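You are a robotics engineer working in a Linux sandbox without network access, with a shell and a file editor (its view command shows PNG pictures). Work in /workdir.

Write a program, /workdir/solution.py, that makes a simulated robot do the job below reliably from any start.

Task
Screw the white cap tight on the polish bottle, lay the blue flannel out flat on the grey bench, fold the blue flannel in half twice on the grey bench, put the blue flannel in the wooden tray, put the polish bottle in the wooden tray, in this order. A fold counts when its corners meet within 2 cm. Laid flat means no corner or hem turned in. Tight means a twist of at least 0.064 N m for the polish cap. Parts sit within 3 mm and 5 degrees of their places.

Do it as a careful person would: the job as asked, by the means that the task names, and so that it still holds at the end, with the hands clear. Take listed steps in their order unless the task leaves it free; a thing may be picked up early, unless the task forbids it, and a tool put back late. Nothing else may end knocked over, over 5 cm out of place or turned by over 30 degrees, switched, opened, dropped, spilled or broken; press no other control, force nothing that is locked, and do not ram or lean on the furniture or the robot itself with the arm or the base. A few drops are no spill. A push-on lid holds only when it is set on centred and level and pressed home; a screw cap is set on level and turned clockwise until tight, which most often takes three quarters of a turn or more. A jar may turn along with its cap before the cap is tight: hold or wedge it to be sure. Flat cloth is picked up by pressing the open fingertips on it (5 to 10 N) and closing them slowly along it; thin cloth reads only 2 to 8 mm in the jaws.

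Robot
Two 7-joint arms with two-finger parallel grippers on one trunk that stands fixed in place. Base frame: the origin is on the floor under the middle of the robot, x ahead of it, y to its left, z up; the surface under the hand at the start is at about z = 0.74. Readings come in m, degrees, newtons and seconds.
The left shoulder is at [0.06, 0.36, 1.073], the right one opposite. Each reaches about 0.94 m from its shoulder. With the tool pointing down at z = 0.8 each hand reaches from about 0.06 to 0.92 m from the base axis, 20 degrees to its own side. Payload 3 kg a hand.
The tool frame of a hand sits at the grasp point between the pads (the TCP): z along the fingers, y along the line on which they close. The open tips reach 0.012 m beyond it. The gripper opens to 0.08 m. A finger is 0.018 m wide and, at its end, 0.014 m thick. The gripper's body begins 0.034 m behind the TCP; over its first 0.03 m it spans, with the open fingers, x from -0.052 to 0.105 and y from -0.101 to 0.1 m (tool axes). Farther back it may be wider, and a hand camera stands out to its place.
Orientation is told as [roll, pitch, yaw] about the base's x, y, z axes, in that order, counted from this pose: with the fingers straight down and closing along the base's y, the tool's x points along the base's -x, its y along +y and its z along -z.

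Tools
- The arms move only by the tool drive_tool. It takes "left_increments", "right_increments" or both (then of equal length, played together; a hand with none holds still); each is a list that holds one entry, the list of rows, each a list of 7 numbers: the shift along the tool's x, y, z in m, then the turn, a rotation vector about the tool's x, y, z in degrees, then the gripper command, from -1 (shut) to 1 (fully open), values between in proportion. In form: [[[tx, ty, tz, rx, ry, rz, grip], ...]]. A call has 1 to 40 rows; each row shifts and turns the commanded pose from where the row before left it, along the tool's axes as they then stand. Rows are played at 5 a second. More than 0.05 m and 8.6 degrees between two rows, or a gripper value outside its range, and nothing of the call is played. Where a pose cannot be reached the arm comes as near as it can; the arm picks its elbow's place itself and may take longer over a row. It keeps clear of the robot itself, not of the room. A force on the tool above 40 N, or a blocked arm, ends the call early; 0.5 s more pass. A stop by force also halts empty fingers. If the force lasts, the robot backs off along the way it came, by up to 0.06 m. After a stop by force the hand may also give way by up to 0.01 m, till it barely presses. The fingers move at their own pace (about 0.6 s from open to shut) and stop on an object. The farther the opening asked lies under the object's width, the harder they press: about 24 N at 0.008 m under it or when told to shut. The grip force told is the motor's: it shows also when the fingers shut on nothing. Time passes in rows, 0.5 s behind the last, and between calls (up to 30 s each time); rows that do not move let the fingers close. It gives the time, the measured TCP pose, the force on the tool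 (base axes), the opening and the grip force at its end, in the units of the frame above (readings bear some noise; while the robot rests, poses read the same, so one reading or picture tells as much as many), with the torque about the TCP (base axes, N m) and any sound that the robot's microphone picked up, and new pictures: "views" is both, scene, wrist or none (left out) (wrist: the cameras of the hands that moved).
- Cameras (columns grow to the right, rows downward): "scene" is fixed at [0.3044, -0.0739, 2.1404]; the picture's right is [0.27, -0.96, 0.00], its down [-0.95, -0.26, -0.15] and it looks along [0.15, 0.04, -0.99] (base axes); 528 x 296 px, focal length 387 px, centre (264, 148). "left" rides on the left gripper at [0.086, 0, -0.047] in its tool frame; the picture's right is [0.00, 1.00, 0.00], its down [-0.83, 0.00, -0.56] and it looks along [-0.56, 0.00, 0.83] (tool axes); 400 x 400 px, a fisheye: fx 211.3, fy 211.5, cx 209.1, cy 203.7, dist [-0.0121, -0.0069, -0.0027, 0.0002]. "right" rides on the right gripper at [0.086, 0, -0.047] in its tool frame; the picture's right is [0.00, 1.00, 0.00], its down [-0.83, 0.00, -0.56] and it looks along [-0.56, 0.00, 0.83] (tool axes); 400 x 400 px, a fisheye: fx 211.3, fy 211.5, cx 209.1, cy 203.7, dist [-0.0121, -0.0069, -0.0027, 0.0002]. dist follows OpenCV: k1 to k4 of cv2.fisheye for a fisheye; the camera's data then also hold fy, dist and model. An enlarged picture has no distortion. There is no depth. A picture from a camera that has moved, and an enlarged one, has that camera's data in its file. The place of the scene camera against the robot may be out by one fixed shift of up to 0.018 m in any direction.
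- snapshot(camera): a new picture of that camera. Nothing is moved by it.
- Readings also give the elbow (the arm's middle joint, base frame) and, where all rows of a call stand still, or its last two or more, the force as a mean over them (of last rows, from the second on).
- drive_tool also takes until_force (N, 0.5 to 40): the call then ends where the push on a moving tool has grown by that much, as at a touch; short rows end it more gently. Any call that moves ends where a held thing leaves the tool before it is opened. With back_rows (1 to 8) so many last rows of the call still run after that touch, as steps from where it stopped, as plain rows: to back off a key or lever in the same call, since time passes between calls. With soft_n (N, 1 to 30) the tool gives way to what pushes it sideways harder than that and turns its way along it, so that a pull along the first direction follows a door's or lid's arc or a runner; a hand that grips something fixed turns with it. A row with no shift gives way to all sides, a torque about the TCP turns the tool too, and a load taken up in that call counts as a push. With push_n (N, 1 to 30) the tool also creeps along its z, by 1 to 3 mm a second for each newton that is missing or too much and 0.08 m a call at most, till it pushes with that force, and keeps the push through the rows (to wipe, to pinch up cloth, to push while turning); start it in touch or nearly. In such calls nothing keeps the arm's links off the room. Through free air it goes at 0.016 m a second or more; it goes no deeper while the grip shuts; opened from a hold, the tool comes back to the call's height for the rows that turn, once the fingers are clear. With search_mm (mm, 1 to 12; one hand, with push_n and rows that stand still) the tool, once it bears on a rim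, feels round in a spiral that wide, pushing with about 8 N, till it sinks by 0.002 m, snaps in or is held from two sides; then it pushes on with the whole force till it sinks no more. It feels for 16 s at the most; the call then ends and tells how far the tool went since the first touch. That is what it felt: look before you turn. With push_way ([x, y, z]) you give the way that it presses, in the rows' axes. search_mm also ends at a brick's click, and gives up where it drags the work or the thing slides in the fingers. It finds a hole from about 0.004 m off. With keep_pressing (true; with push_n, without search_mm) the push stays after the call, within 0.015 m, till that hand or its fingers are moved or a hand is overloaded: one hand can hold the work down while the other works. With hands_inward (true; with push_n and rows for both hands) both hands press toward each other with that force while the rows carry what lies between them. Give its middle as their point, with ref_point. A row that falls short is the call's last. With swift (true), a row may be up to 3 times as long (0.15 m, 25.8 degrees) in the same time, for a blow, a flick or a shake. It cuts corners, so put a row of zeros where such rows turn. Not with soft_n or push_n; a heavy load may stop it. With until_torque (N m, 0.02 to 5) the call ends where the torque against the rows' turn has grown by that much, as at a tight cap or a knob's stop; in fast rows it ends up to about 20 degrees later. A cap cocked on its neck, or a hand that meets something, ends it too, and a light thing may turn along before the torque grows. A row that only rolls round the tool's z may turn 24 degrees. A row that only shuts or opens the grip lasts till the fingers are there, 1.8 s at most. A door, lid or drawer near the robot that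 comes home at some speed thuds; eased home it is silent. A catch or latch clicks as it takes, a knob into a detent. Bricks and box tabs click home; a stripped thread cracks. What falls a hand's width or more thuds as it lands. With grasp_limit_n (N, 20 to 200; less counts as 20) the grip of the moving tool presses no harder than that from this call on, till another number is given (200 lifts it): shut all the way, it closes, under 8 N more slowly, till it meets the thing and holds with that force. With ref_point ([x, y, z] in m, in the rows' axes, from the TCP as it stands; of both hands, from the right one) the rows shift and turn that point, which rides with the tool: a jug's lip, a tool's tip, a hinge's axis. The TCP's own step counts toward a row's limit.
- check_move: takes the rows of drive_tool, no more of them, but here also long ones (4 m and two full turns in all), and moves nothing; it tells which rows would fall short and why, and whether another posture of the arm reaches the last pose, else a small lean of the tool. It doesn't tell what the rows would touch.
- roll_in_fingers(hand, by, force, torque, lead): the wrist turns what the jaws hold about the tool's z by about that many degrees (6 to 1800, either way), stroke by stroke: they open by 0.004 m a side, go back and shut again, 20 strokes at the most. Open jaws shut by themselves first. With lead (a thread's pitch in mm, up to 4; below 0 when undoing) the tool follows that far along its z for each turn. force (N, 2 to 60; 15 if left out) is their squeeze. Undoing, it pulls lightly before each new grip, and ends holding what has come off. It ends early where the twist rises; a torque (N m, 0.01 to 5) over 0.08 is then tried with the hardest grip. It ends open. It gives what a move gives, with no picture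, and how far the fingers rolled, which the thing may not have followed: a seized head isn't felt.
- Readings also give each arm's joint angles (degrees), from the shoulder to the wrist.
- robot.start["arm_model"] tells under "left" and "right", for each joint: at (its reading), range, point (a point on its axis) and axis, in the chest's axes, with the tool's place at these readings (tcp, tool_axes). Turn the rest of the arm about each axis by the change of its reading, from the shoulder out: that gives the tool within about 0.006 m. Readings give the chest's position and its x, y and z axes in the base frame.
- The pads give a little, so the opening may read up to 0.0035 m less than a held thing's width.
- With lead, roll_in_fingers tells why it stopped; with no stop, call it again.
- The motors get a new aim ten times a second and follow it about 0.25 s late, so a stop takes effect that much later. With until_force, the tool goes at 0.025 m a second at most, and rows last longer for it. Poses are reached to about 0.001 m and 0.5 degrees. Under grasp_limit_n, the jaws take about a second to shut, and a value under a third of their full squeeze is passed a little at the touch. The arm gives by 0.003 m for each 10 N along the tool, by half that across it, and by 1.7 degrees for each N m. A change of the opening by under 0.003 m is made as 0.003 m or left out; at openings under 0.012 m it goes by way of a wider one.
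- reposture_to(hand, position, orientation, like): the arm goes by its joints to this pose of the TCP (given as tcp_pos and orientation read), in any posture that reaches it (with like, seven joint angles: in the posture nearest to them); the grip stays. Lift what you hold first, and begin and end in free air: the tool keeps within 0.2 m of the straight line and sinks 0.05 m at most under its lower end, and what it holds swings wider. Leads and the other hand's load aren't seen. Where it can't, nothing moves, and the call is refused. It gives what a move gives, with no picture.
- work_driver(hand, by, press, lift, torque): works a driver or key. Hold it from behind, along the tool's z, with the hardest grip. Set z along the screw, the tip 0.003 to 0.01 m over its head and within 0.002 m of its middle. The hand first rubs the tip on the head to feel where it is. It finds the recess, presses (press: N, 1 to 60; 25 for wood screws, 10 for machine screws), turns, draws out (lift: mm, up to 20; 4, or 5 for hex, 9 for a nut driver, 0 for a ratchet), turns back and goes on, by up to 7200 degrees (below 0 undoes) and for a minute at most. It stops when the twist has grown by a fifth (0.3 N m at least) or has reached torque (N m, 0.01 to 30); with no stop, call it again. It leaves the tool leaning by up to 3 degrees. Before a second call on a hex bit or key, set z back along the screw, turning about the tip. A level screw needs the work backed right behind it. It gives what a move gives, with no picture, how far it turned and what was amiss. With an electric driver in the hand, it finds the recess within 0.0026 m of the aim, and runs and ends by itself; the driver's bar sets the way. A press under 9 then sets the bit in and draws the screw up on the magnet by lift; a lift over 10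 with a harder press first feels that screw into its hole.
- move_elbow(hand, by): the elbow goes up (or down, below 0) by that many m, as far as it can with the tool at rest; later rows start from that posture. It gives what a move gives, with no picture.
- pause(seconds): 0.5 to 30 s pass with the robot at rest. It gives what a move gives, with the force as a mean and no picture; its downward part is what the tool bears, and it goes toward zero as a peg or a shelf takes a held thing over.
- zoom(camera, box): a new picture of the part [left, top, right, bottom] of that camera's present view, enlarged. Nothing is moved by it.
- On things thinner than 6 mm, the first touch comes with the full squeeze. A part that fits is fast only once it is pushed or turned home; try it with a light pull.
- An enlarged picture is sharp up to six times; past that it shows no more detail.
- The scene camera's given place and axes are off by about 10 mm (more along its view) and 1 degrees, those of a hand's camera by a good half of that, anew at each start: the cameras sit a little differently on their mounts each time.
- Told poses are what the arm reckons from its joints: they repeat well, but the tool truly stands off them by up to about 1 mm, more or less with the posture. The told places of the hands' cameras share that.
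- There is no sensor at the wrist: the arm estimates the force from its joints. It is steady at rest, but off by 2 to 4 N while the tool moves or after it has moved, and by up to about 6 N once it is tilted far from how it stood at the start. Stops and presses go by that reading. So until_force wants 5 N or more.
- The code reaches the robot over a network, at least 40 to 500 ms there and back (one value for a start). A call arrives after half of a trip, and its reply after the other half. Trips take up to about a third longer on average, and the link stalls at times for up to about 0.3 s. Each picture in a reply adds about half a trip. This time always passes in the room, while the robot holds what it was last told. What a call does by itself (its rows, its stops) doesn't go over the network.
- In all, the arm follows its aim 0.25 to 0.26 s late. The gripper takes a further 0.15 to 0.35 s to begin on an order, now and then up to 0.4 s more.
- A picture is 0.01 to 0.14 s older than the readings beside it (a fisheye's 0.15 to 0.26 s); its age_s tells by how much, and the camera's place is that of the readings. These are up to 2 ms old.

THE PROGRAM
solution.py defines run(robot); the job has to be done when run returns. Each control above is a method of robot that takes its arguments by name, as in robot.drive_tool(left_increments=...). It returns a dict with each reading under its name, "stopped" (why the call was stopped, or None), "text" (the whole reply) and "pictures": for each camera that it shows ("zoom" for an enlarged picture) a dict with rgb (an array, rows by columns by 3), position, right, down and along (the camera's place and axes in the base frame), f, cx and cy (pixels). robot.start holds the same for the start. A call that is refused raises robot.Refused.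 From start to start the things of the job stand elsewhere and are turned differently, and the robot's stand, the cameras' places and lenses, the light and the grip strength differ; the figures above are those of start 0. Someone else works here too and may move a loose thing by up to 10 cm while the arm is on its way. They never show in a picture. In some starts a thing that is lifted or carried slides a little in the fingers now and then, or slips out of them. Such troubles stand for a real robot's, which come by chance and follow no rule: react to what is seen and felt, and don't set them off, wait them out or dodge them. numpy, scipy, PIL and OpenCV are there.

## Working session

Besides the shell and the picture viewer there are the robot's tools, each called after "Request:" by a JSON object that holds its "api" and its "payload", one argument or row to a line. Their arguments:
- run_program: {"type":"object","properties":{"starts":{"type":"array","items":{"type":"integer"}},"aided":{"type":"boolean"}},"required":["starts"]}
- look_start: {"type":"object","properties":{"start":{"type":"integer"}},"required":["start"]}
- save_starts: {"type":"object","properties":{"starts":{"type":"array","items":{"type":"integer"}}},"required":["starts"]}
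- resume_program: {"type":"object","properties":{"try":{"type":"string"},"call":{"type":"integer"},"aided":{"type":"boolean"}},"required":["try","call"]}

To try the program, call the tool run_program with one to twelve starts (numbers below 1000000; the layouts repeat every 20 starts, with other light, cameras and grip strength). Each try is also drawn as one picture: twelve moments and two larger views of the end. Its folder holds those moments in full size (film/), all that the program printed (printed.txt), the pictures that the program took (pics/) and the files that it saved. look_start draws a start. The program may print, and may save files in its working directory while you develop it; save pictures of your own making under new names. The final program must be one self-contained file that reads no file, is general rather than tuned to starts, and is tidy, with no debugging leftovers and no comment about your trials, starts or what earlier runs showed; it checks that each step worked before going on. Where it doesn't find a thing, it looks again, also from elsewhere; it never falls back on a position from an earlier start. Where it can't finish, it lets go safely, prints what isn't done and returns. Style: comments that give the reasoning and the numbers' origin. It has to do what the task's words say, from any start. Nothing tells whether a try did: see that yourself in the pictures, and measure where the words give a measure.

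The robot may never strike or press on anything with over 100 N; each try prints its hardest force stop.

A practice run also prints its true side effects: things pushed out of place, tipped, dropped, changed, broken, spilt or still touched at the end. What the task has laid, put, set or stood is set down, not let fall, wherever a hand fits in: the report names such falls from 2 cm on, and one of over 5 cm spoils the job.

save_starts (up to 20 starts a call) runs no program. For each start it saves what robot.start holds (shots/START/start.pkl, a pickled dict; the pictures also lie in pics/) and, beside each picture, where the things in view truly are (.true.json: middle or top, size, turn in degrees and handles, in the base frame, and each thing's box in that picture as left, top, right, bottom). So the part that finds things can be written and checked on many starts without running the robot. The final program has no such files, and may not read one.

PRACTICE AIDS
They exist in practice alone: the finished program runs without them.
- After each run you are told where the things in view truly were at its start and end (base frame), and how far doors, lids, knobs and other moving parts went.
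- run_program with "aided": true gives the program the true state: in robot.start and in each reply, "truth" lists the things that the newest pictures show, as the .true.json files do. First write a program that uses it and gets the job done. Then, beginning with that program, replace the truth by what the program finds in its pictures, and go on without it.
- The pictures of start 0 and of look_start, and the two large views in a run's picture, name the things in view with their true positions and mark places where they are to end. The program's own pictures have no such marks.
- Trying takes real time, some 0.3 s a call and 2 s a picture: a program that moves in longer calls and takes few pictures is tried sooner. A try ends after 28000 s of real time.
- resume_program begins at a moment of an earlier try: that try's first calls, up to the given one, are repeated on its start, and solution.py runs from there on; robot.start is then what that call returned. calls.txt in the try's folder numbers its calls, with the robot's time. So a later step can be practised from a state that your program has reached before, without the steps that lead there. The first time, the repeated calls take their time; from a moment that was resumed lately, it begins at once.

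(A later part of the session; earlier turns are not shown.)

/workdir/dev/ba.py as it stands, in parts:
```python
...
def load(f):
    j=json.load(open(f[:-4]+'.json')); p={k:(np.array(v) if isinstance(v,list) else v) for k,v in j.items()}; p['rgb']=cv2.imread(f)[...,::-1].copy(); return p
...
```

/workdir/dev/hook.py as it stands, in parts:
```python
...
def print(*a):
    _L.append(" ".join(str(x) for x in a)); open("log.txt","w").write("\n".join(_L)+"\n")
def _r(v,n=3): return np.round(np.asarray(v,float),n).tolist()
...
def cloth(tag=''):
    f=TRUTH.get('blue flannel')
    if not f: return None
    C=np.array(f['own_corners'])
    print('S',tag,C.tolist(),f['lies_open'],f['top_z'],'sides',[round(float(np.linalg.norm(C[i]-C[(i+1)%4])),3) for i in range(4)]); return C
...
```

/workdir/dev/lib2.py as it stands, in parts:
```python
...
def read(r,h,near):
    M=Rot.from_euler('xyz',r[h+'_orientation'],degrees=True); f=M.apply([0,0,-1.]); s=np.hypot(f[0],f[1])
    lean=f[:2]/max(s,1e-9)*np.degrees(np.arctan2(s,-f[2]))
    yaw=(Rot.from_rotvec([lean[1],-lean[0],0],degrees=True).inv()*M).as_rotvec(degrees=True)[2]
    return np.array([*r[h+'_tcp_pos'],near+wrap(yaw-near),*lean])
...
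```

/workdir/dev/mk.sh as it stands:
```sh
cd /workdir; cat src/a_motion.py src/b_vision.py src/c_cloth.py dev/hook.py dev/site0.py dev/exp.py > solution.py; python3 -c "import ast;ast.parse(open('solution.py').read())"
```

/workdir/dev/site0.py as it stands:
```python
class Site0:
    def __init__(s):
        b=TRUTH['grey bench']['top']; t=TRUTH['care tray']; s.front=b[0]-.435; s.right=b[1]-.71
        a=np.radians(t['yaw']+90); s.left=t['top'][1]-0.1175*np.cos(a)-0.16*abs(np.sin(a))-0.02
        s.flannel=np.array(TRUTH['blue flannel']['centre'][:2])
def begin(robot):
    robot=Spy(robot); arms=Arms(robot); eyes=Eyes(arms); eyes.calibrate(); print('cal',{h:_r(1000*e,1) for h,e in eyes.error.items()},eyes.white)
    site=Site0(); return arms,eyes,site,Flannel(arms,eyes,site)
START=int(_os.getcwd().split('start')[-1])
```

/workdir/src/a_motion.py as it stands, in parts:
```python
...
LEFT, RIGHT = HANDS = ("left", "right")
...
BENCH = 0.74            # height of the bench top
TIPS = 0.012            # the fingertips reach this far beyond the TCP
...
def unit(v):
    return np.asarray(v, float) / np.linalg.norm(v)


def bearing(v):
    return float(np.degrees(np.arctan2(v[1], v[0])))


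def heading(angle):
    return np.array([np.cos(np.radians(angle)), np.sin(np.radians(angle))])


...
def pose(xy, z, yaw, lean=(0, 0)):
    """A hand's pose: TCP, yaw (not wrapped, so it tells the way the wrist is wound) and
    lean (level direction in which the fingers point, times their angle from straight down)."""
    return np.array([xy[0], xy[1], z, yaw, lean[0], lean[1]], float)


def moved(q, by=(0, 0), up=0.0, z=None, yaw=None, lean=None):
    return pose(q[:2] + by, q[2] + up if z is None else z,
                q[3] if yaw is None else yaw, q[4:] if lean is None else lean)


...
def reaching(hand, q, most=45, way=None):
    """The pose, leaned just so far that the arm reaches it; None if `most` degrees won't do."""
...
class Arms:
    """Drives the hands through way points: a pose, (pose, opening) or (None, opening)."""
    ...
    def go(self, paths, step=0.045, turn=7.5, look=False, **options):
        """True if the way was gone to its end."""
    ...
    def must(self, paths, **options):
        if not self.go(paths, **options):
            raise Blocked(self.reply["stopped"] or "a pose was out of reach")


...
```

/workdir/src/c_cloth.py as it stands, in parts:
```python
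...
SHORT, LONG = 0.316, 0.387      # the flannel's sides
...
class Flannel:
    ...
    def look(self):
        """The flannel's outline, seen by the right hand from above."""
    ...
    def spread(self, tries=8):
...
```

Request:
{"api": "run_program", "payload": {
  "starts": [14,29,54,69,94,109],
  "aided": true
}}

```text
start 14: the program ran to its end; ended at 108 s after 49 calls; force stops 0; side effects: care flannel is still touched; picture: runs/023_start14/film.png
truly, at the start (base frame, m): polish bottle middle [0.339, -0.012, 0.792], turned -171.0 degrees; polish cap middle [0.35, 0.172, 0.748], turned 135.0 degrees; blue flannel middle [0.538, -0.293, 0.763], its own corners [[0.432, -0.298, 0.742], [0.521, -0.297, 0.741], [0.703, -0.276, 0.741], [0.468, -0.177, 0.741]], 30% lying open; grey bench top [0.695, 0.168, 0.74], turned -90.0 degrees; care tray top [0.559, 0.051, 0.745], turned -82.0 degrees; wooden tray middle [0.559, 0.051, 0.752], turned -82.0 degrees; black power plug middle [0.463, 0.238, 0.745], turned -170.0 degrees; white power plug middle [0.413, 0.231, 0.745], turned -168.0 degrees; orange patch plug middle [0.363, 0.272, 0.746], turned -160.0 degrees; white power lead middle [0.413, 0.34, 0.742]; black power lead middle [0.463, 0.39, 0.742]; orange patch lead middle [0.363, 0.375, 0.743]; blue patch plug middle [0.313, 0.355, 0.746], turned -162.0 degrees
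truly, at the end (base frame, m): polish bottle middle [0.339, -0.012, 0.792], turned -171.0 degrees; polish cap middle [0.35, 0.172, 0.748], turned 135.0 degrees; blue flannel middle [0.323, -0.359, 0.854], its own corners [[0.265, -0.209, 0.76], [0.374, -0.504, 0.761], [0.384, -0.506, 0.76], [0.271, -0.217, 0.761]], 6% lying open; grey bench top [0.695, 0.168, 0.74], turned -90.0 degrees; care tray top [0.559, 0.051, 0.745], turned -82.0 degrees

start 29: the program ran to its end; ended at 172 s after 60 calls; force stops 0; side effects: care flannel is still touched; picture: runs/023_start29/film.png
truly, at the start (base frame, m): polish bottle middle [0.487, 0.132, 0.792], turned -23.0 degrees; polish cap middle [0.476, 0.044, 0.748], turned -137.0 degrees; blue flannel middle [0.569, -0.316, 0.759], its own corners [[0.478, -0.305, 0.741], [0.571, -0.332, 0.741], [0.723, -0.343, 0.741], [0.52, -0.197, 0.744]], 30% lying open; grey bench top [0.795, 0.168, 0.74], turned -90.0 degrees; care tray top [0.721, 0.029, 0.745], turned -92.0 degrees; black power plug middle [0.563, 0.238, 0.745], turned -170.0 degrees; white power plug middle [0.513, 0.231, 0.745], turned -168.0 degrees; orange patch plug middle [0.463, 0.272, 0.746], turned -160.0 degrees; white power lead middle [0.513, 0.34, 0.742]; black power lead middle [0.563, 0.39, 0.742]; orange patch lead middle [0.463, 0.375, 0.743]; blue patch plug middle [0.413, 0.355, 0.746], turned -162.0 degrees; white power plug middle [0.513, 0.449, 0.745], turned -167.0 degrees; wooden tray middle [0.721, 0.029, 0.752], turned -92.0 degrees
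truly, at the end (base frame, m): polish bottle middle [0.487, 0.132, 0.792], turned -23.0 degrees; polish cap middle [0.476, 0.044, 0.748], turned -137.0 degrees; blue flannel middle [0.548, -0.304, 0.745], its own corners [[0.404, -0.216, 0.741], [0.495, -0.445, 0.741], [0.522, -0.474, 0.743], [0.408, -0.24, 0.741]], 46% lying open; grey bench top [0.795, 0.168, 0.74], turned -90.0 degrees; care tray top [0.721, 0.029, 0.745], turned -92.0 degrees; wooden tray middle [0.721, 0.029, 0.752], turned -92.0 degrees

start 54: the program ran to its end; ended at 125 s after 49 calls; force stops 0; side effects: care flannel is still touched; picture: runs/023_start54/film.png
truly, at the start (base frame, m): polish bottle middle [0.339, -0.012, 0.792], turned -171.0 degrees; polish cap middle [0.35, 0.172, 0.748], turned 135.0 degrees; blue flannel middle [0.538, -0.293, 0.763], its own corners [[0.432, -0.298, 0.742], [0.521, -0.297, 0.741], [0.703, -0.276, 0.741], [0.468, -0.177, 0.741]], 30% lying open; grey bench top [0.695, 0.168, 0.74], turned -90.0 degrees; care tray top [0.559, 0.051, 0.745], turned -82.0 degrees; wooden tray middle [0.559, 0.051, 0.752], turned -82.0 degrees; black power plug middle [0.463, 0.238, 0.745], turned -170.0 degrees; white power plug middle [0.413, 0.231, 0.745], turned -168.0 degrees; white power lead middle [0.413, 0.34, 0.742]; black power lead middle [0.463, 0.39, 0.742]; orange patch plug middle [0.363, 0.272, 0.746], turned -160.0 degrees
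truly, at the end (base frame, m): polish bottle middle [0.339, -0.012, 0.792], turned -171.0 degrees; polish cap middle [0.35, 0.172, 0.748], turned 135.0 degrees; blue flannel middle [0.325, -0.357, 0.869], its own corners [[0.267, -0.205, 0.778], [0.38, -0.499, 0.778], [0.392, -0.503, 0.778], [0.275, -0.213, 0.781]], 9% lying open; grey bench top [0.695, 0.168, 0.74], turned -90.0 degrees; care tray top [0.559, 0.051, 0.745], turned -82.0 degrees; tailpiece middle [0.625, -0.715, 0.747], turned -94.0 degrees; saddle bridge middle [0.625, -0.78, 0.746], turned -85.0 degrees

start 69: the program ran to its end; ended at 142 s after 60 calls; force stops 0; side effects: care flannel is still touched; picture: runs/023_start69/film.png
truly, at the start (base frame, m): polish bottle middle [0.487, 0.132, 0.792], turned -23.0 degrees; polish cap middle [0.476, 0.044, 0.748], turned -137.0 degrees; blue flannel middle [0.569, -0.316, 0.759], its own corners [[0.478, -0.305, 0.741], [0.571, -0.332, 0.741], [0.723, -0.343, 0.741], [0.52, -0.197, 0.744]], 30% lying open; grey bench top [0.795, 0.168, 0.74], turned -90.0 degrees; care tray top [0.721, 0.029, 0.745], turned -92.0 degrees; black power plug middle [0.563, 0.238, 0.745], turned -170.0 degrees; white power plug middle [0.513, 0.231, 0.745], turned -168.0 degrees; orange patch plug middle [0.463, 0.272, 0.746], turned -160.0 degrees; white power lead middle [0.513, 0.34, 0.742]; black power lead middle [0.563, 0.39, 0.742]; orange patch lead middle [0.463, 0.375, 0.743]; blue patch plug middle [0.413, 0.355, 0.746], turned -162.0 degrees; white power plug middle [0.513, 0.449, 0.745], turned -167.0 degrees; orange patch plug middle [0.463, 0.478, 0.746], turned -160.0 degrees; black power plug middle [0.513, 0.528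, 0.745], turned -170.0 degrees; black power plug middle [0.563, 0.542, 0.745], turned -170.0 degrees
truly, at the end (base frame, m): polish bottle middle [0.487, 0.132, 0.792], turned -23.0 degrees; polish cap middle [0.476, 0.044, 0.748], turned -137.0 degrees; blue flannel middle [0.541, -0.322, 0.744], its own corners [[0.38, -0.239, 0.741], [0.489, -0.468, 0.741], [0.54, -0.497, 0.741], [0.406, -0.242, 0.741]], 49% lying open; grey bench top [0.795, 0.168, 0.74], turned -90.0 degrees; care tray top [0.721, 0.029, 0.745], turned -92.0 degrees; wooden tray middle [0.721, 0.029, 0.752], turned -92.0 degrees; tailpiece middle [0.725, -0.715, 0.747], turned -94.0 degrees

start 94: the program ran to its end; ended at 116 s after 49 calls; force stops 0; side effects: care flannel is still touched; picture: runs/023_start94/film.png
truly, at the start (base frame, m): polish bottle middle [0.339, -0.012, 0.792], turned -171.0 degrees; polish cap middle [0.35, 0.172, 0.748], turned 135.0 degrees; blue flannel middle [0.538, -0.293, 0.763], its own corners [[0.432, -0.298, 0.742], [0.521, -0.297, 0.741], [0.703, -0.276, 0.741], [0.468, -0.177, 0.741]], 30% lying open; grey bench top [0.695, 0.168, 0.74], turned -90.0 degrees; care tray top [0.559, 0.051, 0.745], turned -82.0 degrees; wooden tray middle [0.559, 0.051, 0.752], turned -82.0 degrees; black power plug middle [0.463, 0.238, 0.745], turned -170.0 degrees; white power plug middle [0.413, 0.231, 0.745], turned -168.0 degrees; orange patch plug middle [0.363, 0.272, 0.746], turned -160.0 degrees; white power lead middle [0.413, 0.34, 0.742]; black power lead middle [0.463, 0.39, 0.742]; orange patch lead middle [0.363, 0.375, 0.743]; blue patch plug middle [0.313, 0.355, 0.746], turned -162.0 degrees
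truly, at the end (base frame, m): polish bottle middle [0.339, -0.012, 0.792], turned -171.0 degrees; polish cap middle [0.35, 0.172, 0.748], turned 135.0 degrees; blue flannel middle [0.324, -0.366, 0.852], its own corners [[0.263, -0.209, 0.762], [0.372, -0.502, 0.745], [0.396, -0.52, 0.781], [0.279, -0.228, 0.759]], 9% lying open; grey bench top [0.695, 0.168, 0.74], turned -90.0 degrees; care tray top [0.559, 0.051, 0.745], turned -82.0 degrees; tailpiece middle [0.625, -0.715, 0.747], turned -94.0 degrees; saddle bridge middle [0.625, -0.78, 0.746], turned -85.0 degrees

start 109: the program ran to its end; ended at 170 s after 60 calls; force stops 0; side effects: care flannel is still touched; picture: runs/023_start109/film.png
truly, at the start (base frame, m): polish bottle middle [0.488, 0.132, 0.792], turned -23.0 degrees; polish cap middle [0.476, 0.044, 0.748], turned -137.0 degrees; blue flannel middle [0.569, -0.317, 0.759], its own corners [[0.478, -0.306, 0.741], [0.571, -0.332, 0.741], [0.722, -0.343, 0.741], [0.52, -0.198, 0.744]], 30% lying open; grey bench top [0.795, 0.168, 0.74], turned -90.0 degrees; care tray top [0.721, 0.029, 0.745], turned -92.0 degrees; black power plug middle [0.563, 0.238, 0.745], turned -170.0 degrees; white power plug middle [0.513, 0.231, 0.745], turned -168.0 degrees; orange patch plug middle [0.463, 0.272, 0.746], turned -160.0 degrees; white power lead middle [0.513, 0.34, 0.742]; wooden tray middle [0.721, 0.029, 0.752], turned -92.0 degrees; black power lead middle [0.563, 0.39, 0.742]; orange patch lead middle [0.463, 0.375, 0.743]; blue patch plug middle [0.413, 0.355, 0.746], turned -162.0 degrees
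truly, at the end (base frame, m): polish bottle middle [0.488, 0.132, 0.792], turned -23.0 degrees; polish cap middle [0.476, 0.044, 0.748], turned -137.0 degrees; blue flannel middle [0.545, -0.313, 0.743], its own corners [[0.408, -0.222, 0.744], [0.52, -0.465, 0.743], [0.501, -0.485, 0.742], [0.39, -0.237, 0.741]], 50% lying open; grey bench top [0.795, 0.168, 0.74], turned -90.0 degrees; care tray top [0.721, 0.029, 0.745], turned -92.0 degrees; wooden tray middle [0.721, 0.029, 0.752], turned -92.0 degrees; tailpiece middle [0.725, -0.715, 0.747], turned -94.0 degrees
```

```bash
cd /workdir && cat > dev/fs.py <<'EOF'
import sys,glob,re,numpy as np,ast
for f in sorted(glob.glob('/workdir/runs/'+sys.argv[1]+'/log.txt')):
    print('==',f.split('/')[-2]); L=open(f).read().split('\n')
    for i,l in enumerate(L):
        m=re.match(r'S (\w+) (\[\[.*\]\]) (\S+) (\S+)',l)
        if m and re.match(sys.argv[2],m[1]):
            C=np.array(ast.literal_eval(m[2])); d=lambda a,b:int(round(1000*np.linalg.norm(C[a]-C[b])))
            print(' %-9s open %s top %s z%s d03 %d d12 %d d01 %d d23 %d d02 %d d13 %d'%(m[1],m[3],m[4],np.round(1000*(C[:,2]-.74)).astype(int).tolist(),d(0,3),d(1,2),d(0,1),d(2,3),d(0,2),d(1,3)),re.findall(r'w(\d+\.\d)',L[i-1]))
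        elif l.startswith(('FAILED','flat?','#')) or 'out of reach,' in l: print(' ',l[:60] if 'reach,' in l else l[:200], l[l.find('(row'):][:90] if 'reach,' in l else '')
EOF
python3 dev/fs.py '023*' 'flat|pinched|hang$|fold'; python3 dev/keeps.py 6 300 look '023*@1:'
```

```text
== 023_start109
  flat? 0.287 [(0.091, 0.8), (0.012, 3.2), (0.007, 0.5), (0.165, 0.8)] 
  flat? 0.977 [(0.006, 0.4), (0.012, 1.3), (0.005, 0.9), (0.012, 0.4)] 
 flat      open 0.98 top 0.749 z[1, 1, 5, 2] d03 389 d12 392 d01 312 d23 304 d02 505 d13 489 []
 pinched   open 0.95 top 0.765 z[1, 1, 5, 2] d03 392 d12 347 d01 314 d23 309 d02 492 d13 474 ['2.9']
 pinched   open 0.9 top 0.765 z[1, 1, 5, 2] d03 351 d12 354 d01 315 d23 309 d02 479 d13 463 ['2.6']
 hang      open 0.07 top 0.959 z[37, 38, 7, 7] d03 33 d12 33 d01 314 d23 308 d02 322 d13 304 ['2.6', '2.9']
 fold1     open 0.54 top 0.755 z[4, 4, 3, 1] d03 28 d12 28 d01 314 d23 313 d02 322 d13 308 ['29.8']
 pinched   open 0.5 top 0.766 z[4, 3, 2, 1] d03 24 d12 28 d01 268 d23 272 d02 279 d13 263 ['3.0']
  60 mid_pinch:664 t170+5.0(26) l[0.61, -0.231, 0.869][0, 0, - (row 15: the arm is stretched; short by 0.004 m and 0.0 degrees)
  FAILED a pose was out of reach 
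== 023_start14
  flat? 0.293 [(0.095, 3.6), (0.095, 2.5), (0.005, 0.4), (0.047, 3.0)] 
  flat? 0.993 [(0.001, 0.9), (0.008, 0.8), (0.004, 0.7), (0.011, 0.4)] 
 flat      open 0.99 top 0.747 z[1, 1, 7, 1] d03 394 d12 394 d01 314 d23 307 d02 508 d13 495 []
 pinched   open 0.96 top 0.764 z[1, 1, 7, 1] d03 397 d12 350 d01 316 d23 312 d02 493 d13 481 ['2.4']
 pinched   open 0.91 top 0.764 z[1, 1, 6, 1] d03 358 d12 356 d01 316 d23 312 d02 481 d13 470 ['2.2']
 hang      open 0.07 top 0.957 z[20, 22, 22, 21] d03 10 d12 16 d01 315 d23 311 d02 320 d13 306 ['2.2', '2.4']
  49 carry_lay:676 t108+3.7(19) l[0.272, -0.23, 0.955][0, 0, - (row 15: the arm would meet the other arm; short by 0.01 m and 1.0 degrees)
  FAILED a pose was out of reach 
== 023_start29
  flat? 0.287 [(0.092, 0.7), (0.012, 3.1), (0.007, 0.5), (0.165, 0.7)] 
  flat? 0.978 [(0.003, 0.4), (0.009, 1.5), (0.003, 0.8), (0.014, 0.5)] 
 flat      open 0.99 top 0.747 z[1, 1, 7, 3] d03 390 d12 393 d01 312 d23 304 d02 508 d13 488 []
 pinched   open 0.95 top 0.766 z[1, 1, 7, 3] d03 394 d12 344 d01 315 d23 309 d02 492 d13 473 ['2.6']
 pinched   open 0.89 top 0.766 z[1, 1, 6, 3] d03 336 d12 351 d01 316 d23 308 d02 474 d13 453 ['3.2']
 hang      open 0.07 top 0.958 z[42, 22, 23, 25] d03 32 d12 24 d01 313 d23 306 d02 333 d13 286 ['3.2', '2.6']
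 fold1     open 0.51 top 0.765 z[1, 3, 3, 1] d03 29 d12 22 d01 317 d23 310 d02 336 d13 290 ['29.6']
 pinched   open 0.47 top 0.771 z[1, 1, 3, 1] d03 24 d12 39 d01 247 d23 260 d02 284 d13 223 ['3.8']
  60 mid_pinch:664 t172+5.5(27) l[0.609, -0.231, 0.869][0, 0,  (row 16: the arm is stretched; short by 0.043 m and 6.0 degrees)
  FAILED a pose was out of reach 
== 023_start54
  flat? 0.293 [(0.096, 3.6), (0.094, 2.6), (0.005, 0.4), (0.048, 2.9)] 
  flat? 0.987 [(0.001, 0.7), (0.008, 0.9), (0.003, 0.7), (0.011, 0.5)] 
 flat      open 0.99 top 0.746 z[1, 1, 6, 3] d03 392 d12 393 d01 313 d23 309 d02 509 d13 493 []
 pinched   open 0.91 top 0.766 z[1, 1, 6, 4] d03 392 d12 315 d01 315 d23 314 d02 479 d13 464 ['3.6']
 pinched   open 0.83 top 0.767 z[1, 1, 5, 3] d03 320 d12 325 d01 316 d23 314 d02 458 d13 444 ['4.2']
 hang      open 0.08 top 0.958 z[37, 37, 37, 40] d03 12 d12 11 d01 314 d23 312 d02 323 d13 304 ['4.2', '3.6']
  49 carry_lay:676 t125+3.9(30) l[0.271, -0.228, 0.956][0, 0,  (row 15: the arm would meet the other arm; short by 0.007 m and 1.0 degrees)
  FAILED a pose was out of reach 
== 023_start69
  flat? 0.289 [(0.092, 0.9), (0.013, 3.1), (0.007, 0.5), (0.166, 0.9)] 
  flat? 0.985 [(0.004, 0.4), (0.006, 0.6), (0.004, 1.1), (0.014, 0.6)] 
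 flat      open 0.98 top 0.748 z[1, 1, 8, 3] d03 388 d12 393 d01 315 d23 301 d02 504 d13 490 []
 pinched   open 0.91 top 0.763 z[1, 1, 7, 4] d03 392 d12 317 d01 315 d23 309 d02 475 d13 466 ['2.3']
 pinched   open 0.88 top 0.767 z[1, 1, 7, 4] d03 357 d12 332 d01 316 d23 309 d02 473 d13 456 ['2.7']
 hang      open 0.09 top 0.958 z[20, 25, 35, 23] d03 22 d12 21 d01 313 d23 308 d02 330 d13 291 ['2.7', '2.3']
 fold1     open 0.52 top 0.762 z[1, 1, 1, 1] d03 23 d12 31 d01 316 d23 314 d02 335 d13 296 ['30.6']
 pinched   open 0.49 top 0.769 z[1, 1, 1, 1] d03 26 d12 59 d01 254 d23 288 d02 304 d13 241 ['2.6']
  60 mid_pinch:664 t142+4.6(23) l[0.598, -0.241, 0.87][0, 0, - (row 16: the arm is stretched; short by 0.011 m and 1.0 degrees)
  FAILED a pose was out of reach 
== 023_start94
  flat? 0.294 [(0.095, 3.7), (0.095, 2.9), (0.005, 0.5), (0.049, 2.9)] 
  flat? 0.989 [(0.003, 0.4), (0.008, 0.7), (0.002, 0.7), (0.009, 0.7)] 
 flat      open 1.0 top 0.747 z[1, 1, 7, 1] d03 393 d12 394 d01 314 d23 312 d02 509 d13 496 []
 pinched   open 0.94 top 0.767 z[1, 1, 6, 1] d03 394 d12 342 d01 314 d23 316 d02 485 d13 482 ['2.7']
 pinched   open 0.89 top 0.767 z[1, 1, 6, 1] d03 351 d12 349 d01 318 d23 317 d02 475 d13 470 ['2.4']
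 hang      open 0.09 top 0.959 z[24, 6, 42, 21] d03 26 d12 47 d01 313 d23 315 d02 339 d13 288 ['2.4', '2.7']
  49 carry_lay:676 t116+3.6(19) l[0.273, -0.234, 0.954][0, 0,  (row 15: the arm would meet the other arm; short by 0.01 m and 1.0 degrees)
  FAILED a pose was out of reach 
```

View /workdir/dev/m.png

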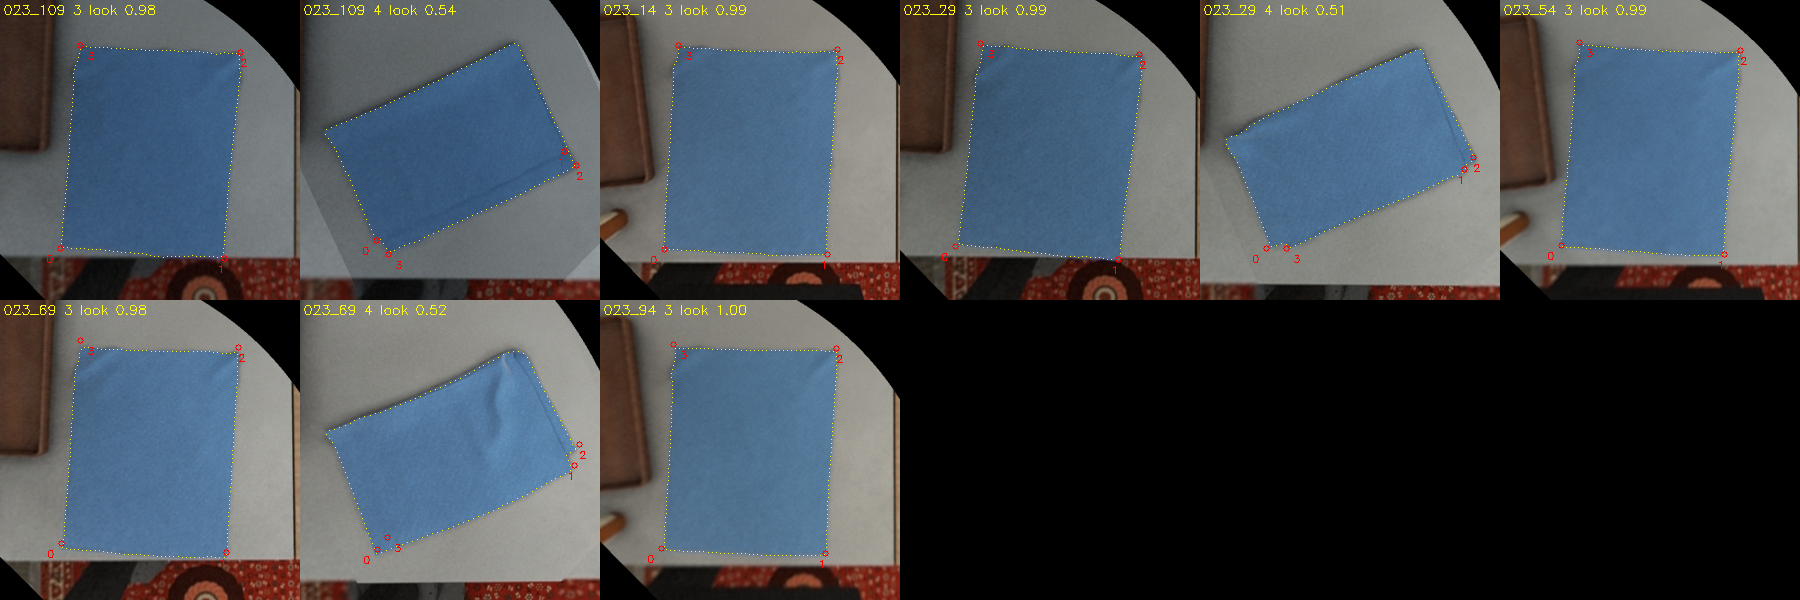

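```bash
cd /workdir && python3 - <<'EOF'
import json,glob,numpy as np
for s in range(20):
    T={}
    for f in glob.glob(f'shots/{s}/pics/*.true.json'):
        d=json.load(open(f)); d=d if isinstance(d,list) else d.get('things',d)
        for t in d: T[t['name']]=t
    b=T['grey bench']['top']; t=T['care tray']; front=b[0]-.435; right=b[1]-.71; a=np.radians(t['yaw']+90)
    R=np.array([[np.cos(a),-np.sin(a)],[np.sin(a),np.cos(a)]]); nr=R@[-.16,-.1175]+t['top'][:2]; fr=R@[.16,-.1175]+t['top'][:2]
    left=min(nr[1],fr[1])-0.015
    d=lambda x,y:round(float(np.hypot(x-.06,y-.36)),2)
    print(s,'front %.2f right %.2f'%(front,right),'trayNR',nr.round(2),'FR',fr.round(2),'bottle',np.round(T['polish bottle']['centre'][:2],2),'cap',np.round(T['polish cap']['centre'][:2],2) if 'polish cap' in T else None,'cloth',np.round(T['blue flannel']['centre'][:2],2),'| farleft',d(front+.38,left-.02),'mid',d(front+.205,left-.016),'A',d(front+.19,left-.158))
EOF
```

```text
0 front 0.31 right -0.59 trayNR [ 0.46 -0.1 ] FR [ 0.77 -0.16] bottle [ 0.39 -0.17] cap [ 0.39 -0.02] cloth [ 0.52 -0.34] | farleft 0.84 mid 0.72 A 0.82
1 front 0.31 right -0.59 trayNR [ 0.46 -0.1 ] FR [ 0.78 -0.09] bottle [0.41 0.14] cap [ 0.32 -0.17] cloth [ 0.58 -0.37] | farleft 0.8 mid 0.67 A 0.77
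2 front 0.36 right -0.54 trayNR [ 0.59 -0.03] FR [ 0.91 -0.04] bottle [ 0.52 -0.02] cap [0.5  0.06] cloth [ 0.63 -0.33] | farleft 0.81 mid 0.66 A 0.75
3 front 0.41 right -0.49 trayNR [ 0.56 -0.02] FR [ 0.88 -0.  ] bottle [0.44 0.3 ] cap [ 0.46 -0.03] cloth [ 0.63 -0.26] | farleft 0.84 mid 0.69 A 0.77
4 front 0.31 right -0.59 trayNR [ 0.46 -0.14] FR [ 0.78 -0.13] bottle [ 0.37 -0.09] cap [ 0.37 -0.02] cloth [ 0.53 -0.34] | farleft 0.83 mid 0.7 A 0.81
5 front 0.26 right -0.44 trayNR [0.47 0.04] FR [0.79 0.04] bottle [0.4  0.24] cap [0.41 0.01] cloth [ 0.51 -0.22] | farleft 0.68 mid 0.54 A 0.63
6 front 0.26 right -0.64 trayNR [ 0.36 -0.2 ] FR [ 0.68 -0.16] bottle [ 0.39 -0.25] cap [0.3  0.14] cloth [ 0.45 -0.41] | farleft 0.83 mid 0.71 A 0.83
7 front 0.31 right -0.59 trayNR [ 0.58 -0.13] FR [ 0.9  -0.07] bottle [ 0.48 -0.01] cap [0.36 0.11] cloth [ 0.6 -0.4] | farleft 0.82 mid 0.69 A 0.8
8 front 0.26 right -0.34 trayNR [0.46 0.14] FR [0.78 0.15] bottle [0.4  0.23] cap [0.44 0.05] cloth [ 0.47 -0.08] | farleft 0.63 mid 0.48 A 0.55
9 front 0.36 right -0.54 trayNR [ 0.56 -0.08] FR [ 0.88 -0.09] bottle [0.49 0.13] cap [0.48 0.04] cloth [ 0.57 -0.32] | farleft 0.84 mid 0.7 A 0.8
10 front 0.26 right -0.64 trayNR [ 0.38 -0.15] FR [ 0.7  -0.17] bottle [0.32 0.03] cap [ 0.32 -0.07] cloth [ 0.53 -0.47] | farleft 0.81 mid 0.69 A 0.8
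11 front 0.41 right -0.49 trayNR [ 0.63 -0.04] FR [0.95 0.02] bottle [ 0.55 -0.06] cap [0.5  0.18] cloth [ 0.63 -0.28] | farleft 0.85 mid 0.7 A 0.79
12 front 0.41 right -0.59 trayNR [ 0.6  -0.12] FR [ 0.92 -0.09] bottle [0.5  0.05] cap [ 0.53 -0.1 ] cloth [ 0.68 -0.38] | farleft 0.89 mid 0.75 A 0.85
13 front 0.41 right -0.49 trayNR [ 0.57 -0.05] FR [ 0.89 -0.02] bottle [0.46 0.25] cap [ 0.44 -0.03] cloth [ 0.61 -0.26] | farleft 0.85 mid 0.71 A 0.79
14 front 0.26 right -0.54 trayNR [ 0.42 -0.09] FR [ 0.73 -0.04] bottle [ 0.34 -0.01] cap [0.35 0.17] cloth [ 0.54 -0.29] | farleft 0.75 mid 0.63 A 0.73
15 front 0.26 right -0.44 trayNR [0.44 0.04] FR [ 0.75 -0.  ] bottle [ 0.3  -0.01] cap [0.37 0.25] cloth [ 0.48 -0.21] | farleft 0.7 mid 0.56 A 0.66
16 front 0.41 right -0.69 trayNR [ 0.54 -0.2 ] FR [ 0.86 -0.22] bottle [0.49 0.03] cap [ 0.46 -0.16] cloth [ 0.71 -0.46] | farleft 0.95 mid 0.82 A 0.92
17 front 0.26 right -0.64 trayNR [ 0.47 -0.14] FR [ 0.79 -0.15] bottle [0.34 0.04] cap [ 0.37 -0.28] cloth [ 0.5  -0.39] | farleft 0.79 mid 0.67 A 0.78
18 front 0.36 right -0.54 trayNR [ 0.57 -0.08] FR [ 0.89 -0.09] bottle [0.49 0.03] cap [0.47 0.16] cloth [ 0.66 -0.28] | farleft 0.83 mid 0.69 A 0.79
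19 front 0.36 right -0.59 trayNR [ 0.46 -0.13] FR [ 0.78 -0.14] bottle [ 0.44 -0.21] cap [0.43 0.15] cloth [ 0.68 -0.34] | farleft 0.86 mid 0.73 A 0.83
```

```bash
cd /workdir && cp dev/exp.py dev/exp_mid1.py && cat > dev/exp.py <<'EOF'
import re
def run(robot):
    arms=Arms(robot); v=START//20; D=0.193; L=0.284; up=0.03
    beta,ll,rl=[(175,45,15),(165,45,15),(175,60,25)][v]
    for front,left in [(0.26,-0.215),(0.41,-0.235),(0.31,-0.15),(0.41,-0.135),(0.26,0.12),(0.36,-0.05)]:
        top=BENCH+TIPS+D+0.01; u=heading(beta-90); w=heading(beta)
        m0=np.array([front+0.205,left-0.158]); end=np.array([max(front+0.175,0.52),left-0.016-0.142*w[1]]); s=end-u*(D+0.04)
        def both(m,z,b,a,c):
            uu=heading(b-90); return {LEFT:pose(m+heading(b)*L/2,z,b-180,-unit(uu*(b-90)/85+heading(b)*(175-b)/85)*a),RIGHT:pose(m-heading(b)*L/2,z,b,uu*c)}
        P=[both(m0,0.80,90,10,0),both(m0,top,90,15,0)]+[both(m0+(s-m0)*k/4,top,90+(beta-90)*k/4,15+(ll-15)*k/4,rl*k/4) for k in range(1,5)]
        P+=[both(s+u*a,z,beta,l,r) for a,z,l,r in [(0.35*D,top-0.3*D,ll*.85,rl),(0.8*D,top-0.72*D,ll*.55,min(rl,18)),(D+0.02,0.78+up,14,12),(D+0.04,0.765+up,12,10)]]
        arms.go({h:[moved(arms.pose[h],z=0.95,lean=(0,0))] for h in HANDS}); arms.go({LEFT:[moved(P[0][LEFT],z=0.95)]}); arms.go({RIGHT:[moved(P[0][RIGHT],z=0.95)]})
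        res=[]
        for k,p in enumerate(P):
            ok=arms.go({h:[p[h]] for h in HANDS},step=0.03)
            t=arms.reply['text']
            if not ok: res.append((k,re.findall(r'(left|right) hand out',t),re.findall(r'\(row \d+: (.*?)\)\s*$',t,re.M),arms.reply['stopped']))
        print(beta,front,left,res,arms.reply['right_joint angles'][6])
        arms.go({h:[moved(arms.pose[h],z=0.9)] for h in HANDS}); arms.go({LEFT:[pose((0.4,0.2),0.95,0)]})
EOF
sh dev/mk.sh
```

```text
(no output)
```

Request:
{"api": "run_program", "payload": {
  "starts": [8,28,48],
  "aided": true
}}

```text
start 8: the program ran to its end; ended at 191 s after 90 calls; force stops 1, the hardest at 59 N; side effects: none; picture: runs/024_start8/film.png
truly, at the start (base frame, m): polish bottle middle [0.403, 0.234, 0.792], turned 45.0 degrees; polish cap middle [0.438, 0.05, 0.748], turned -119.0 degrees; blue flannel middle [0.472, -0.076, 0.764], its own corners [[0.365, -0.058, 0.741], [0.463, -0.117, 0.745], [0.582, -0.109, 0.741], [0.419, 0.05, 0.759]], 26% lying open; grey bench top [0.695, 0.368, 0.74], turned -90.0 degrees; care tray top [0.619, 0.265, 0.745], turned -88.0 degrees; black power plug middle [0.463, 0.438, 0.745], turned -170.0 degrees; white power plug middle [0.413, 0.431, 0.745], turned -168.0 degrees; orange patch plug middle [0.363, 0.472, 0.746], turned -160.0 degrees; white power lead middle [0.413, 0.54, 0.742]; black power lead middle [0.463, 0.59, 0.742]; orange patch lead middle [0.363, 0.575, 0.743]; blue patch plug middle [0.313, 0.555, 0.746], turned -162.0 degrees; wooden tray middle [0.619, 0.265, 0.752], turned -88.0 degrees; white power plug middle [0.413, 0.649, 0.745], turned -167.0 degrees
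truly, at the end (base frame, m): polish bottle middle [0.403, 0.234, 0.792], turned 45.0 degrees; polish cap middle [0.438, 0.05, 0.748], turned -119.0 degrees; blue flannel middle [0.469, -0.054, 0.758], its own corners [[0.368, -0.015, 0.741], [0.46, -0.109, 0.758], [0.586, -0.111, 0.741], [0.419, 0.055, 0.758]], 29% lying open; grey bench top [0.695, 0.368, 0.74], turned -90.0 degrees; care tray top [0.619, 0.265, 0.745], turned -88.0 degrees; wooden tray middle [0.619, 0.265, 0.752], turned -88.0 degrees; white power plug middle [0.413, 0.431, 0.745], turned -168.0 degrees; black power plug middle [0.463, 0.438, 0.745], turned -170.0 degrees; orange patch plug middle [0.363, 0.472, 0.746], turned -160.0 degrees; string stock case middle [1.025, -0.125, 0.8], turned -96.0 degrees; white power lead middle [0.413, 0.54, 0.742]; blue patch plug middle [0.313, 0.555, 0.746], turned -162.0 degrees; orange patch lead middle [0.363, 0.575, 0.743]; pickup ring middle [0.745, -0.498, 0.744], turned -87.0 degrees; black power lead middle [0.463, 0.59, 0.742]

start 28: the program ran to its end; ended at 172 s after 90 calls; force stops 0; side effects: none; picture: runs/024_start28/film.png
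truly, at the start (base frame, m): polish bottle middle [0.403, 0.234, 0.792], turned 45.0 degrees; polish cap middle [0.437, 0.051, 0.748], turned -119.0 degrees; blue flannel middle [0.472, -0.076, 0.764], its own corners [[0.365, -0.058, 0.741], [0.463, -0.117, 0.745], [0.582, -0.109, 0.741], [0.419, 0.05, 0.759]], 26% lying open; grey bench top [0.695, 0.368, 0.74], turned -90.0 degrees; care tray top [0.619, 0.265, 0.745], turned -88.0 degrees; white power plug middle [0.413, 0.431, 0.745], turned -168.0 degrees; black power plug middle [0.463, 0.438, 0.745], turned -170.0 degrees; wooden tray middle [0.619, 0.265, 0.752], turned -88.0 degrees; orange patch plug middle [0.363, 0.472, 0.746], turned -160.0 degrees
truly, at the end (base frame, m): polish bottle middle [0.403, 0.234, 0.792], turned 45.0 degrees; polish cap middle [0.437, 0.051, 0.748], turned -119.0 degrees; blue flannel middle [0.473, -0.055, 0.758], its own corners [[0.367, 0.005, 0.742], [0.454, -0.128, 0.747], [0.586, -0.111, 0.741], [0.418, 0.053, 0.758]], 28% lying open; grey bench top [0.695, 0.368, 0.74], turned -90.0 degrees; care tray top [0.619, 0.265, 0.745], turned -88.0 degrees; wooden tray middle [0.619, 0.265, 0.752], turned -88.0 degrees; white power plug middle [0.413, 0.431, 0.745], turned -168.0 degrees; black power plug middle [0.463, 0.438, 0.745], turned -170.0 degrees; orange patch plug middle [0.363, 0.472, 0.746], turned -160.0 degrees; string stock case middle [1.025, -0.125, 0.8], turned -96.0 degrees; pickup ring middle [0.745, -0.498, 0.744], turned -87.0 degrees; white power lead middle [0.413, 0.54, 0.742]; tailpiece middle [0.625, -0.515, 0.747], turned -94.0 degrees; blue patch plug middle [0.313, 0.555, 0.746], turned -162.0 degrees; orange patch lead middle [0.363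, 0.575, 0.743]; silver pickup middle [0.86, -0.5, 0.752], turned -93.0 degrees

start 48: the program ran to its end; ended at 169 s after 90 calls; force stops 1, the hardest at 62 N; side effects: none; picture: runs/024_start48/film.png
truly, at the start (base frame, m): polish bottle middle [0.403, 0.234, 0.792], turned 45.0 degrees; polish cap middle [0.438, 0.05, 0.748], turned -119.0 degrees; blue flannel middle [0.472, -0.076, 0.764], its own corners [[0.365, -0.058, 0.741], [0.463, -0.117, 0.745], [0.582, -0.109, 0.741], [0.419, 0.05, 0.759]], 26% lying open; grey bench top [0.695, 0.368, 0.74], turned -90.0 degrees; care tray top [0.619, 0.265, 0.745], turned -88.0 degrees; black power plug middle [0.463, 0.438, 0.745], turned -170.0 degrees; white power plug middle [0.413, 0.431, 0.745], turned -168.0 degrees; white power lead middle [0.413, 0.54, 0.742]; orange patch plug middle [0.363, 0.472, 0.746], turned -160.0 degrees; black power lead middle [0.463, 0.59, 0.742]; orange patch lead middle [0.363, 0.575, 0.743]; wooden tray middle [0.619, 0.265, 0.752], turned -88.0 degrees; blue patch plug middle [0.313, 0.555, 0.746], turned -162.0 degrees; white power plug middle [0.413, 0.649, 0.745], turned -167.0 degrees
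truly, at the end (base frame, m): polish bottle middle [0.403, 0.234, 0.792], turned 45.0 degrees; polish cap middle [0.438, 0.05, 0.748], turned -119.0 degrees; blue flannel middle [0.467, -0.052, 0.758], its own corners [[0.337, 0.004, 0.742], [0.435, -0.139, 0.741], [0.587, -0.112, 0.741], [0.421, 0.058, 0.758]], 29% lying open; grey bench top [0.695, 0.368, 0.74], turned -90.0 degrees; care tray top [0.619, 0.265, 0.745], turned -88.0 degrees; white power plug middle [0.413, 0.431, 0.745], turned -168.0 degrees; wooden tray middle [0.619, 0.265, 0.752], turned -88.0 degrees; black power plug middle [0.463, 0.438, 0.745], turned -170.0 degrees; orange patch plug middle [0.363, 0.472, 0.746], turned -160.0 degrees; string stock case middle [1.025, -0.125, 0.8], turned -96.0 degrees; white power lead middle [0.413, 0.54, 0.742]; blue patch plug middle [0.313, 0.555, 0.746], turned -162.0 degrees; orange patch lead middle [0.363, 0.575, 0.743]; pickup ring middle [0.745, -0.498, 0.744], turned -87.0 degrees; black power lead middle [0.463, 0.59, 0.742]
```

```bash
cd /workdir && for s in 8 28 48; do tr -d "'" < runs/024_start$s/log.txt | sed 's/the arm would meet the other arm/ARM/g; s/short by//g; s/degrees//g; s/, None//g'| cut -c1-500; done
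```

```text
175 0.26 -0.215 [] -193.1
175 0.41 -0.235 [(5, [left], [the arm is stretched;  0.004 m and 1.0 ])] -191.9
175 0.31 -0.15 [] -191.4
175 0.41 -0.135 [] -187.2
175 0.26 0.12 [] -164.7
175 0.36 -0.05 [] -184.4
165 0.26 -0.215 [] -183.8
165 0.41 -0.235 [] -184.2
165 0.31 -0.15 [] -186.4
165 0.41 -0.135 [] -182.2
165 0.26 0.12 [] -162.6
165 0.36 -0.05 [(5, [left], [joint 1 at its end (1 is at the shoulder);  0.029 m and 7.0 ]), (6, [left], [joint 1 at its end (1 is at the shoulder);  0.009 m and 2.0 ])] -182.0
175 0.26 -0.215 [] -178.9
175 0.41 -0.235 [] -182.3
175 0.31 -0.15 [] -182.5
175 0.41 -0.135 [] -181.5
175 0.26 0.12 [] -162.8
175 0.36 -0.05 [(5, [left], [joint 1, 2 at its end (1 is at the shoulder);  0.004 m and 1.0 ])] -184.4
```

```bash
cd /workdir && ls runs/024_start8; grep -n -i "stop" runs/024_start8/calls.txt runs/024_start48/calls.txt | cut -c1-400 | head; sed -n 60,66p runs/024_start8/calls.txt | cut -c1-300
```

```text
calls.txt
film
film.png
log.txt
pics
printed.txt
solution.py
60 129.7 s drive_tool
61 131.1 s drive_tool
62 134.8 s drive_tool
63 138.0 s drive_tool
64 140.6 s drive_tool
65 142.8 s drive_tool
66 144.5 s drive_tool
```

```bash
cd /workdir && cat > dev/exp.py <<'EOF'
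def T(): return np.array(TRUTH['blue flannel']['own_corners'])
def pinch2(F,P,w,span,together,push=7):
    arms=F.arms; q={h:pose(P[h],0.763,bearing(w)-180*(h==LEFT)) for h in HANDS}
    q[LEFT]=reaching(LEFT,moved(q[LEFT],z=0.752),17,-w); q[LEFT][2]=0.763
    arms.must({h:[(moved(arms.pose[h],z=max(arms.pose[h][2],0.80)),span),moved(q[h],z=0.80),q[h]] for h in HANDS})
    for h in HANDS: arms.go({h:[moved(q[h],z=0.748)]},step=0.002,until_force=5)
    n=max(4,int(span/0.004)); path=[None]+[(None,span*(1-k/n)) for k in range(n+1)]
    if together: arms.go({h:path for h in HANDS},push_n=push)
    else:
        for h in (RIGHT,LEFT): arms.go({h:path},push_n=push)
    arms.must({h:[moved(arms.pose[h],up=0.012)] for h in HANDS},look=True)
    C=T(); u=np.array([w[1],-w[0]]); out=[]
    for h in HANDS:
        d=C[:,:2]-arms.pose[h][:2]; out.append((h[0],arms.width[h],np.round(1000*d@u).astype(int).tolist()))
    return out
def unpinch2(F,span):
    arms=F.arms
    for h in HANDS: arms.go({h:[moved(arms.pose[h],z=0.748)]},step=0.002,until_force=5)
    n=max(4,int(span/0.004)); arms.go({h:[None]+[(None,span*k/n) for k in range(n+1)] for h in HANDS},push_n=5)
    arms.must({h:[moved(arms.pose[h],z=0.83)] for h in HANDS},look=True)
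def carry_lay(F,end,beta,D,ll=0,rl=0):
    arms=F.arms; P={h:arms.pose[h].copy() for h in HANDS}
    mid=(P[LEFT]+P[RIGHT])[:2]/2; gap=(P[LEFT]-P[RIGHT])[:2]; L=np.linalg.norm(gap); b0=bearing(gap); u=heading(beta-90)
    def both(m,z,b,a,c):
        q={LEFT:pose(m+heading(b)*L/2,z,b-180,-heading(90)*a),RIGHT:pose(m-heading(b)*L/2,z,b,heading(b-90)*c)}
        q[LEFT]=reaching(LEFT,q[LEFT]); return q
    def go(ps,**k): arms.must({h:[p[h] for p in ps] for h in HANDS},**k)
    top=BENCH+TIPS+D+0.01
    go([both(mid,top,b0,ll/3,0)],step=0.02,look=True); cloth('hang')
    s=end-u*(D+0.04)
    go([both(mid+(s-mid)*k/4,top,b0+(beta-b0)*k/4,ll/3+ll*k/6,rl*k/4) for k in range(1,5)],step=0.02,turn=5,look=True); cloth('hang2')
    go([both(s+u*a,z,beta,l*ll,r*rl) for a,z,l,r in [(0.35*D,top-0.3*D,.85,1),(0.8*D,top-0.72*D,.55,1),(D+0.02,0.78,.3,.7),(D+0.04,0.765,.25,.6)]],step=0.015,look=True); cloth('laid')
    arms.must({h:[(None,0.03)]*3+[moved(arms.pose[h],z=0.86)] for h in HANDS},look=True); cloth('released')
def run(robot):
    arms,eyes,site,F=begin(robot); v=(START//20)%6
    span=[0.034,0.04,0.046][v%3]; together=v<3
    try:
        F.spread(2)
        for k,off in enumerate([0,3,-3,6,-6,2,-2,0]):
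            C=T()[:,:2]; o=np.argsort([(bearing(p-C.mean(0))-90)%360 for p in C]); C=C[o]
            w=unit(C[0]+C[3]-C[1]-C[2]); u=np.array([w[1],-w[0]])
            P={LEFT:(C[0]+C[3])/2-0.016*w+u*off/1000,RIGHT:(C[1]+C[2])/2+0.016*w+u*off/1000}
            r=pinch2(F,P,w,span,together)
            print('#',span,together,off,'L',r[0][1],r[0][2][o[0]],r[0][2][o[3]],'=',r[0][2][o[0]]+r[0][2][o[3]],'R',r[1][1],r[1][2][o[1]],r[1][2][o[2]],'=',r[1][2][o[1]]+r[1][2][o[2]],'was',_r([np.linalg.norm(C[0]-C[3]),np.linalg.norm(C[1]-C[2])]))
            if k<7: unpinch2(F,span+0.006)
        end=np.array([max(site.front+0.175,0.52),site.left-0.03])
        carry_lay(F,end,172,LONG/2,45,15)
        F.middle=end-0.09*heading(82); F.radius=0.21; out=F.look(); C=cloth('fold1')[:,:2]
        box=cv2.minAreaRect(out.astype('f4')); print('# box',_r(box[1]))
        c=np.array(box[0]); B=cv2.boxPoints(box); e=[B[1]-B[0],B[2]-B[1]]; e.sort(key=np.linalg.norm); w=unit(e[0]); w=w*np.sign(w[1]); L=np.linalg.norm(e[0]); u=np.array([w[1],-w[0]])
        c=c+u*((C.mean(0)-c)@u)
        print('#',pinch2(F,{LEFT:c+w*(L/2-0.018),RIGHT:c-w*(L/2-0.022)},w,span,together,10))
        end=np.array([c[0]+0.03,c[1]])
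        carry_lay(F,end,90,SHORT/2)
        F.middle=end-[0.08,0]; F.radius=0.16; out=F.look(); C=cloth('fold2')
    except Failed as e: print('FAILED',e)
EOF
sh dev/mk.sh
```

```text
(no output)
```

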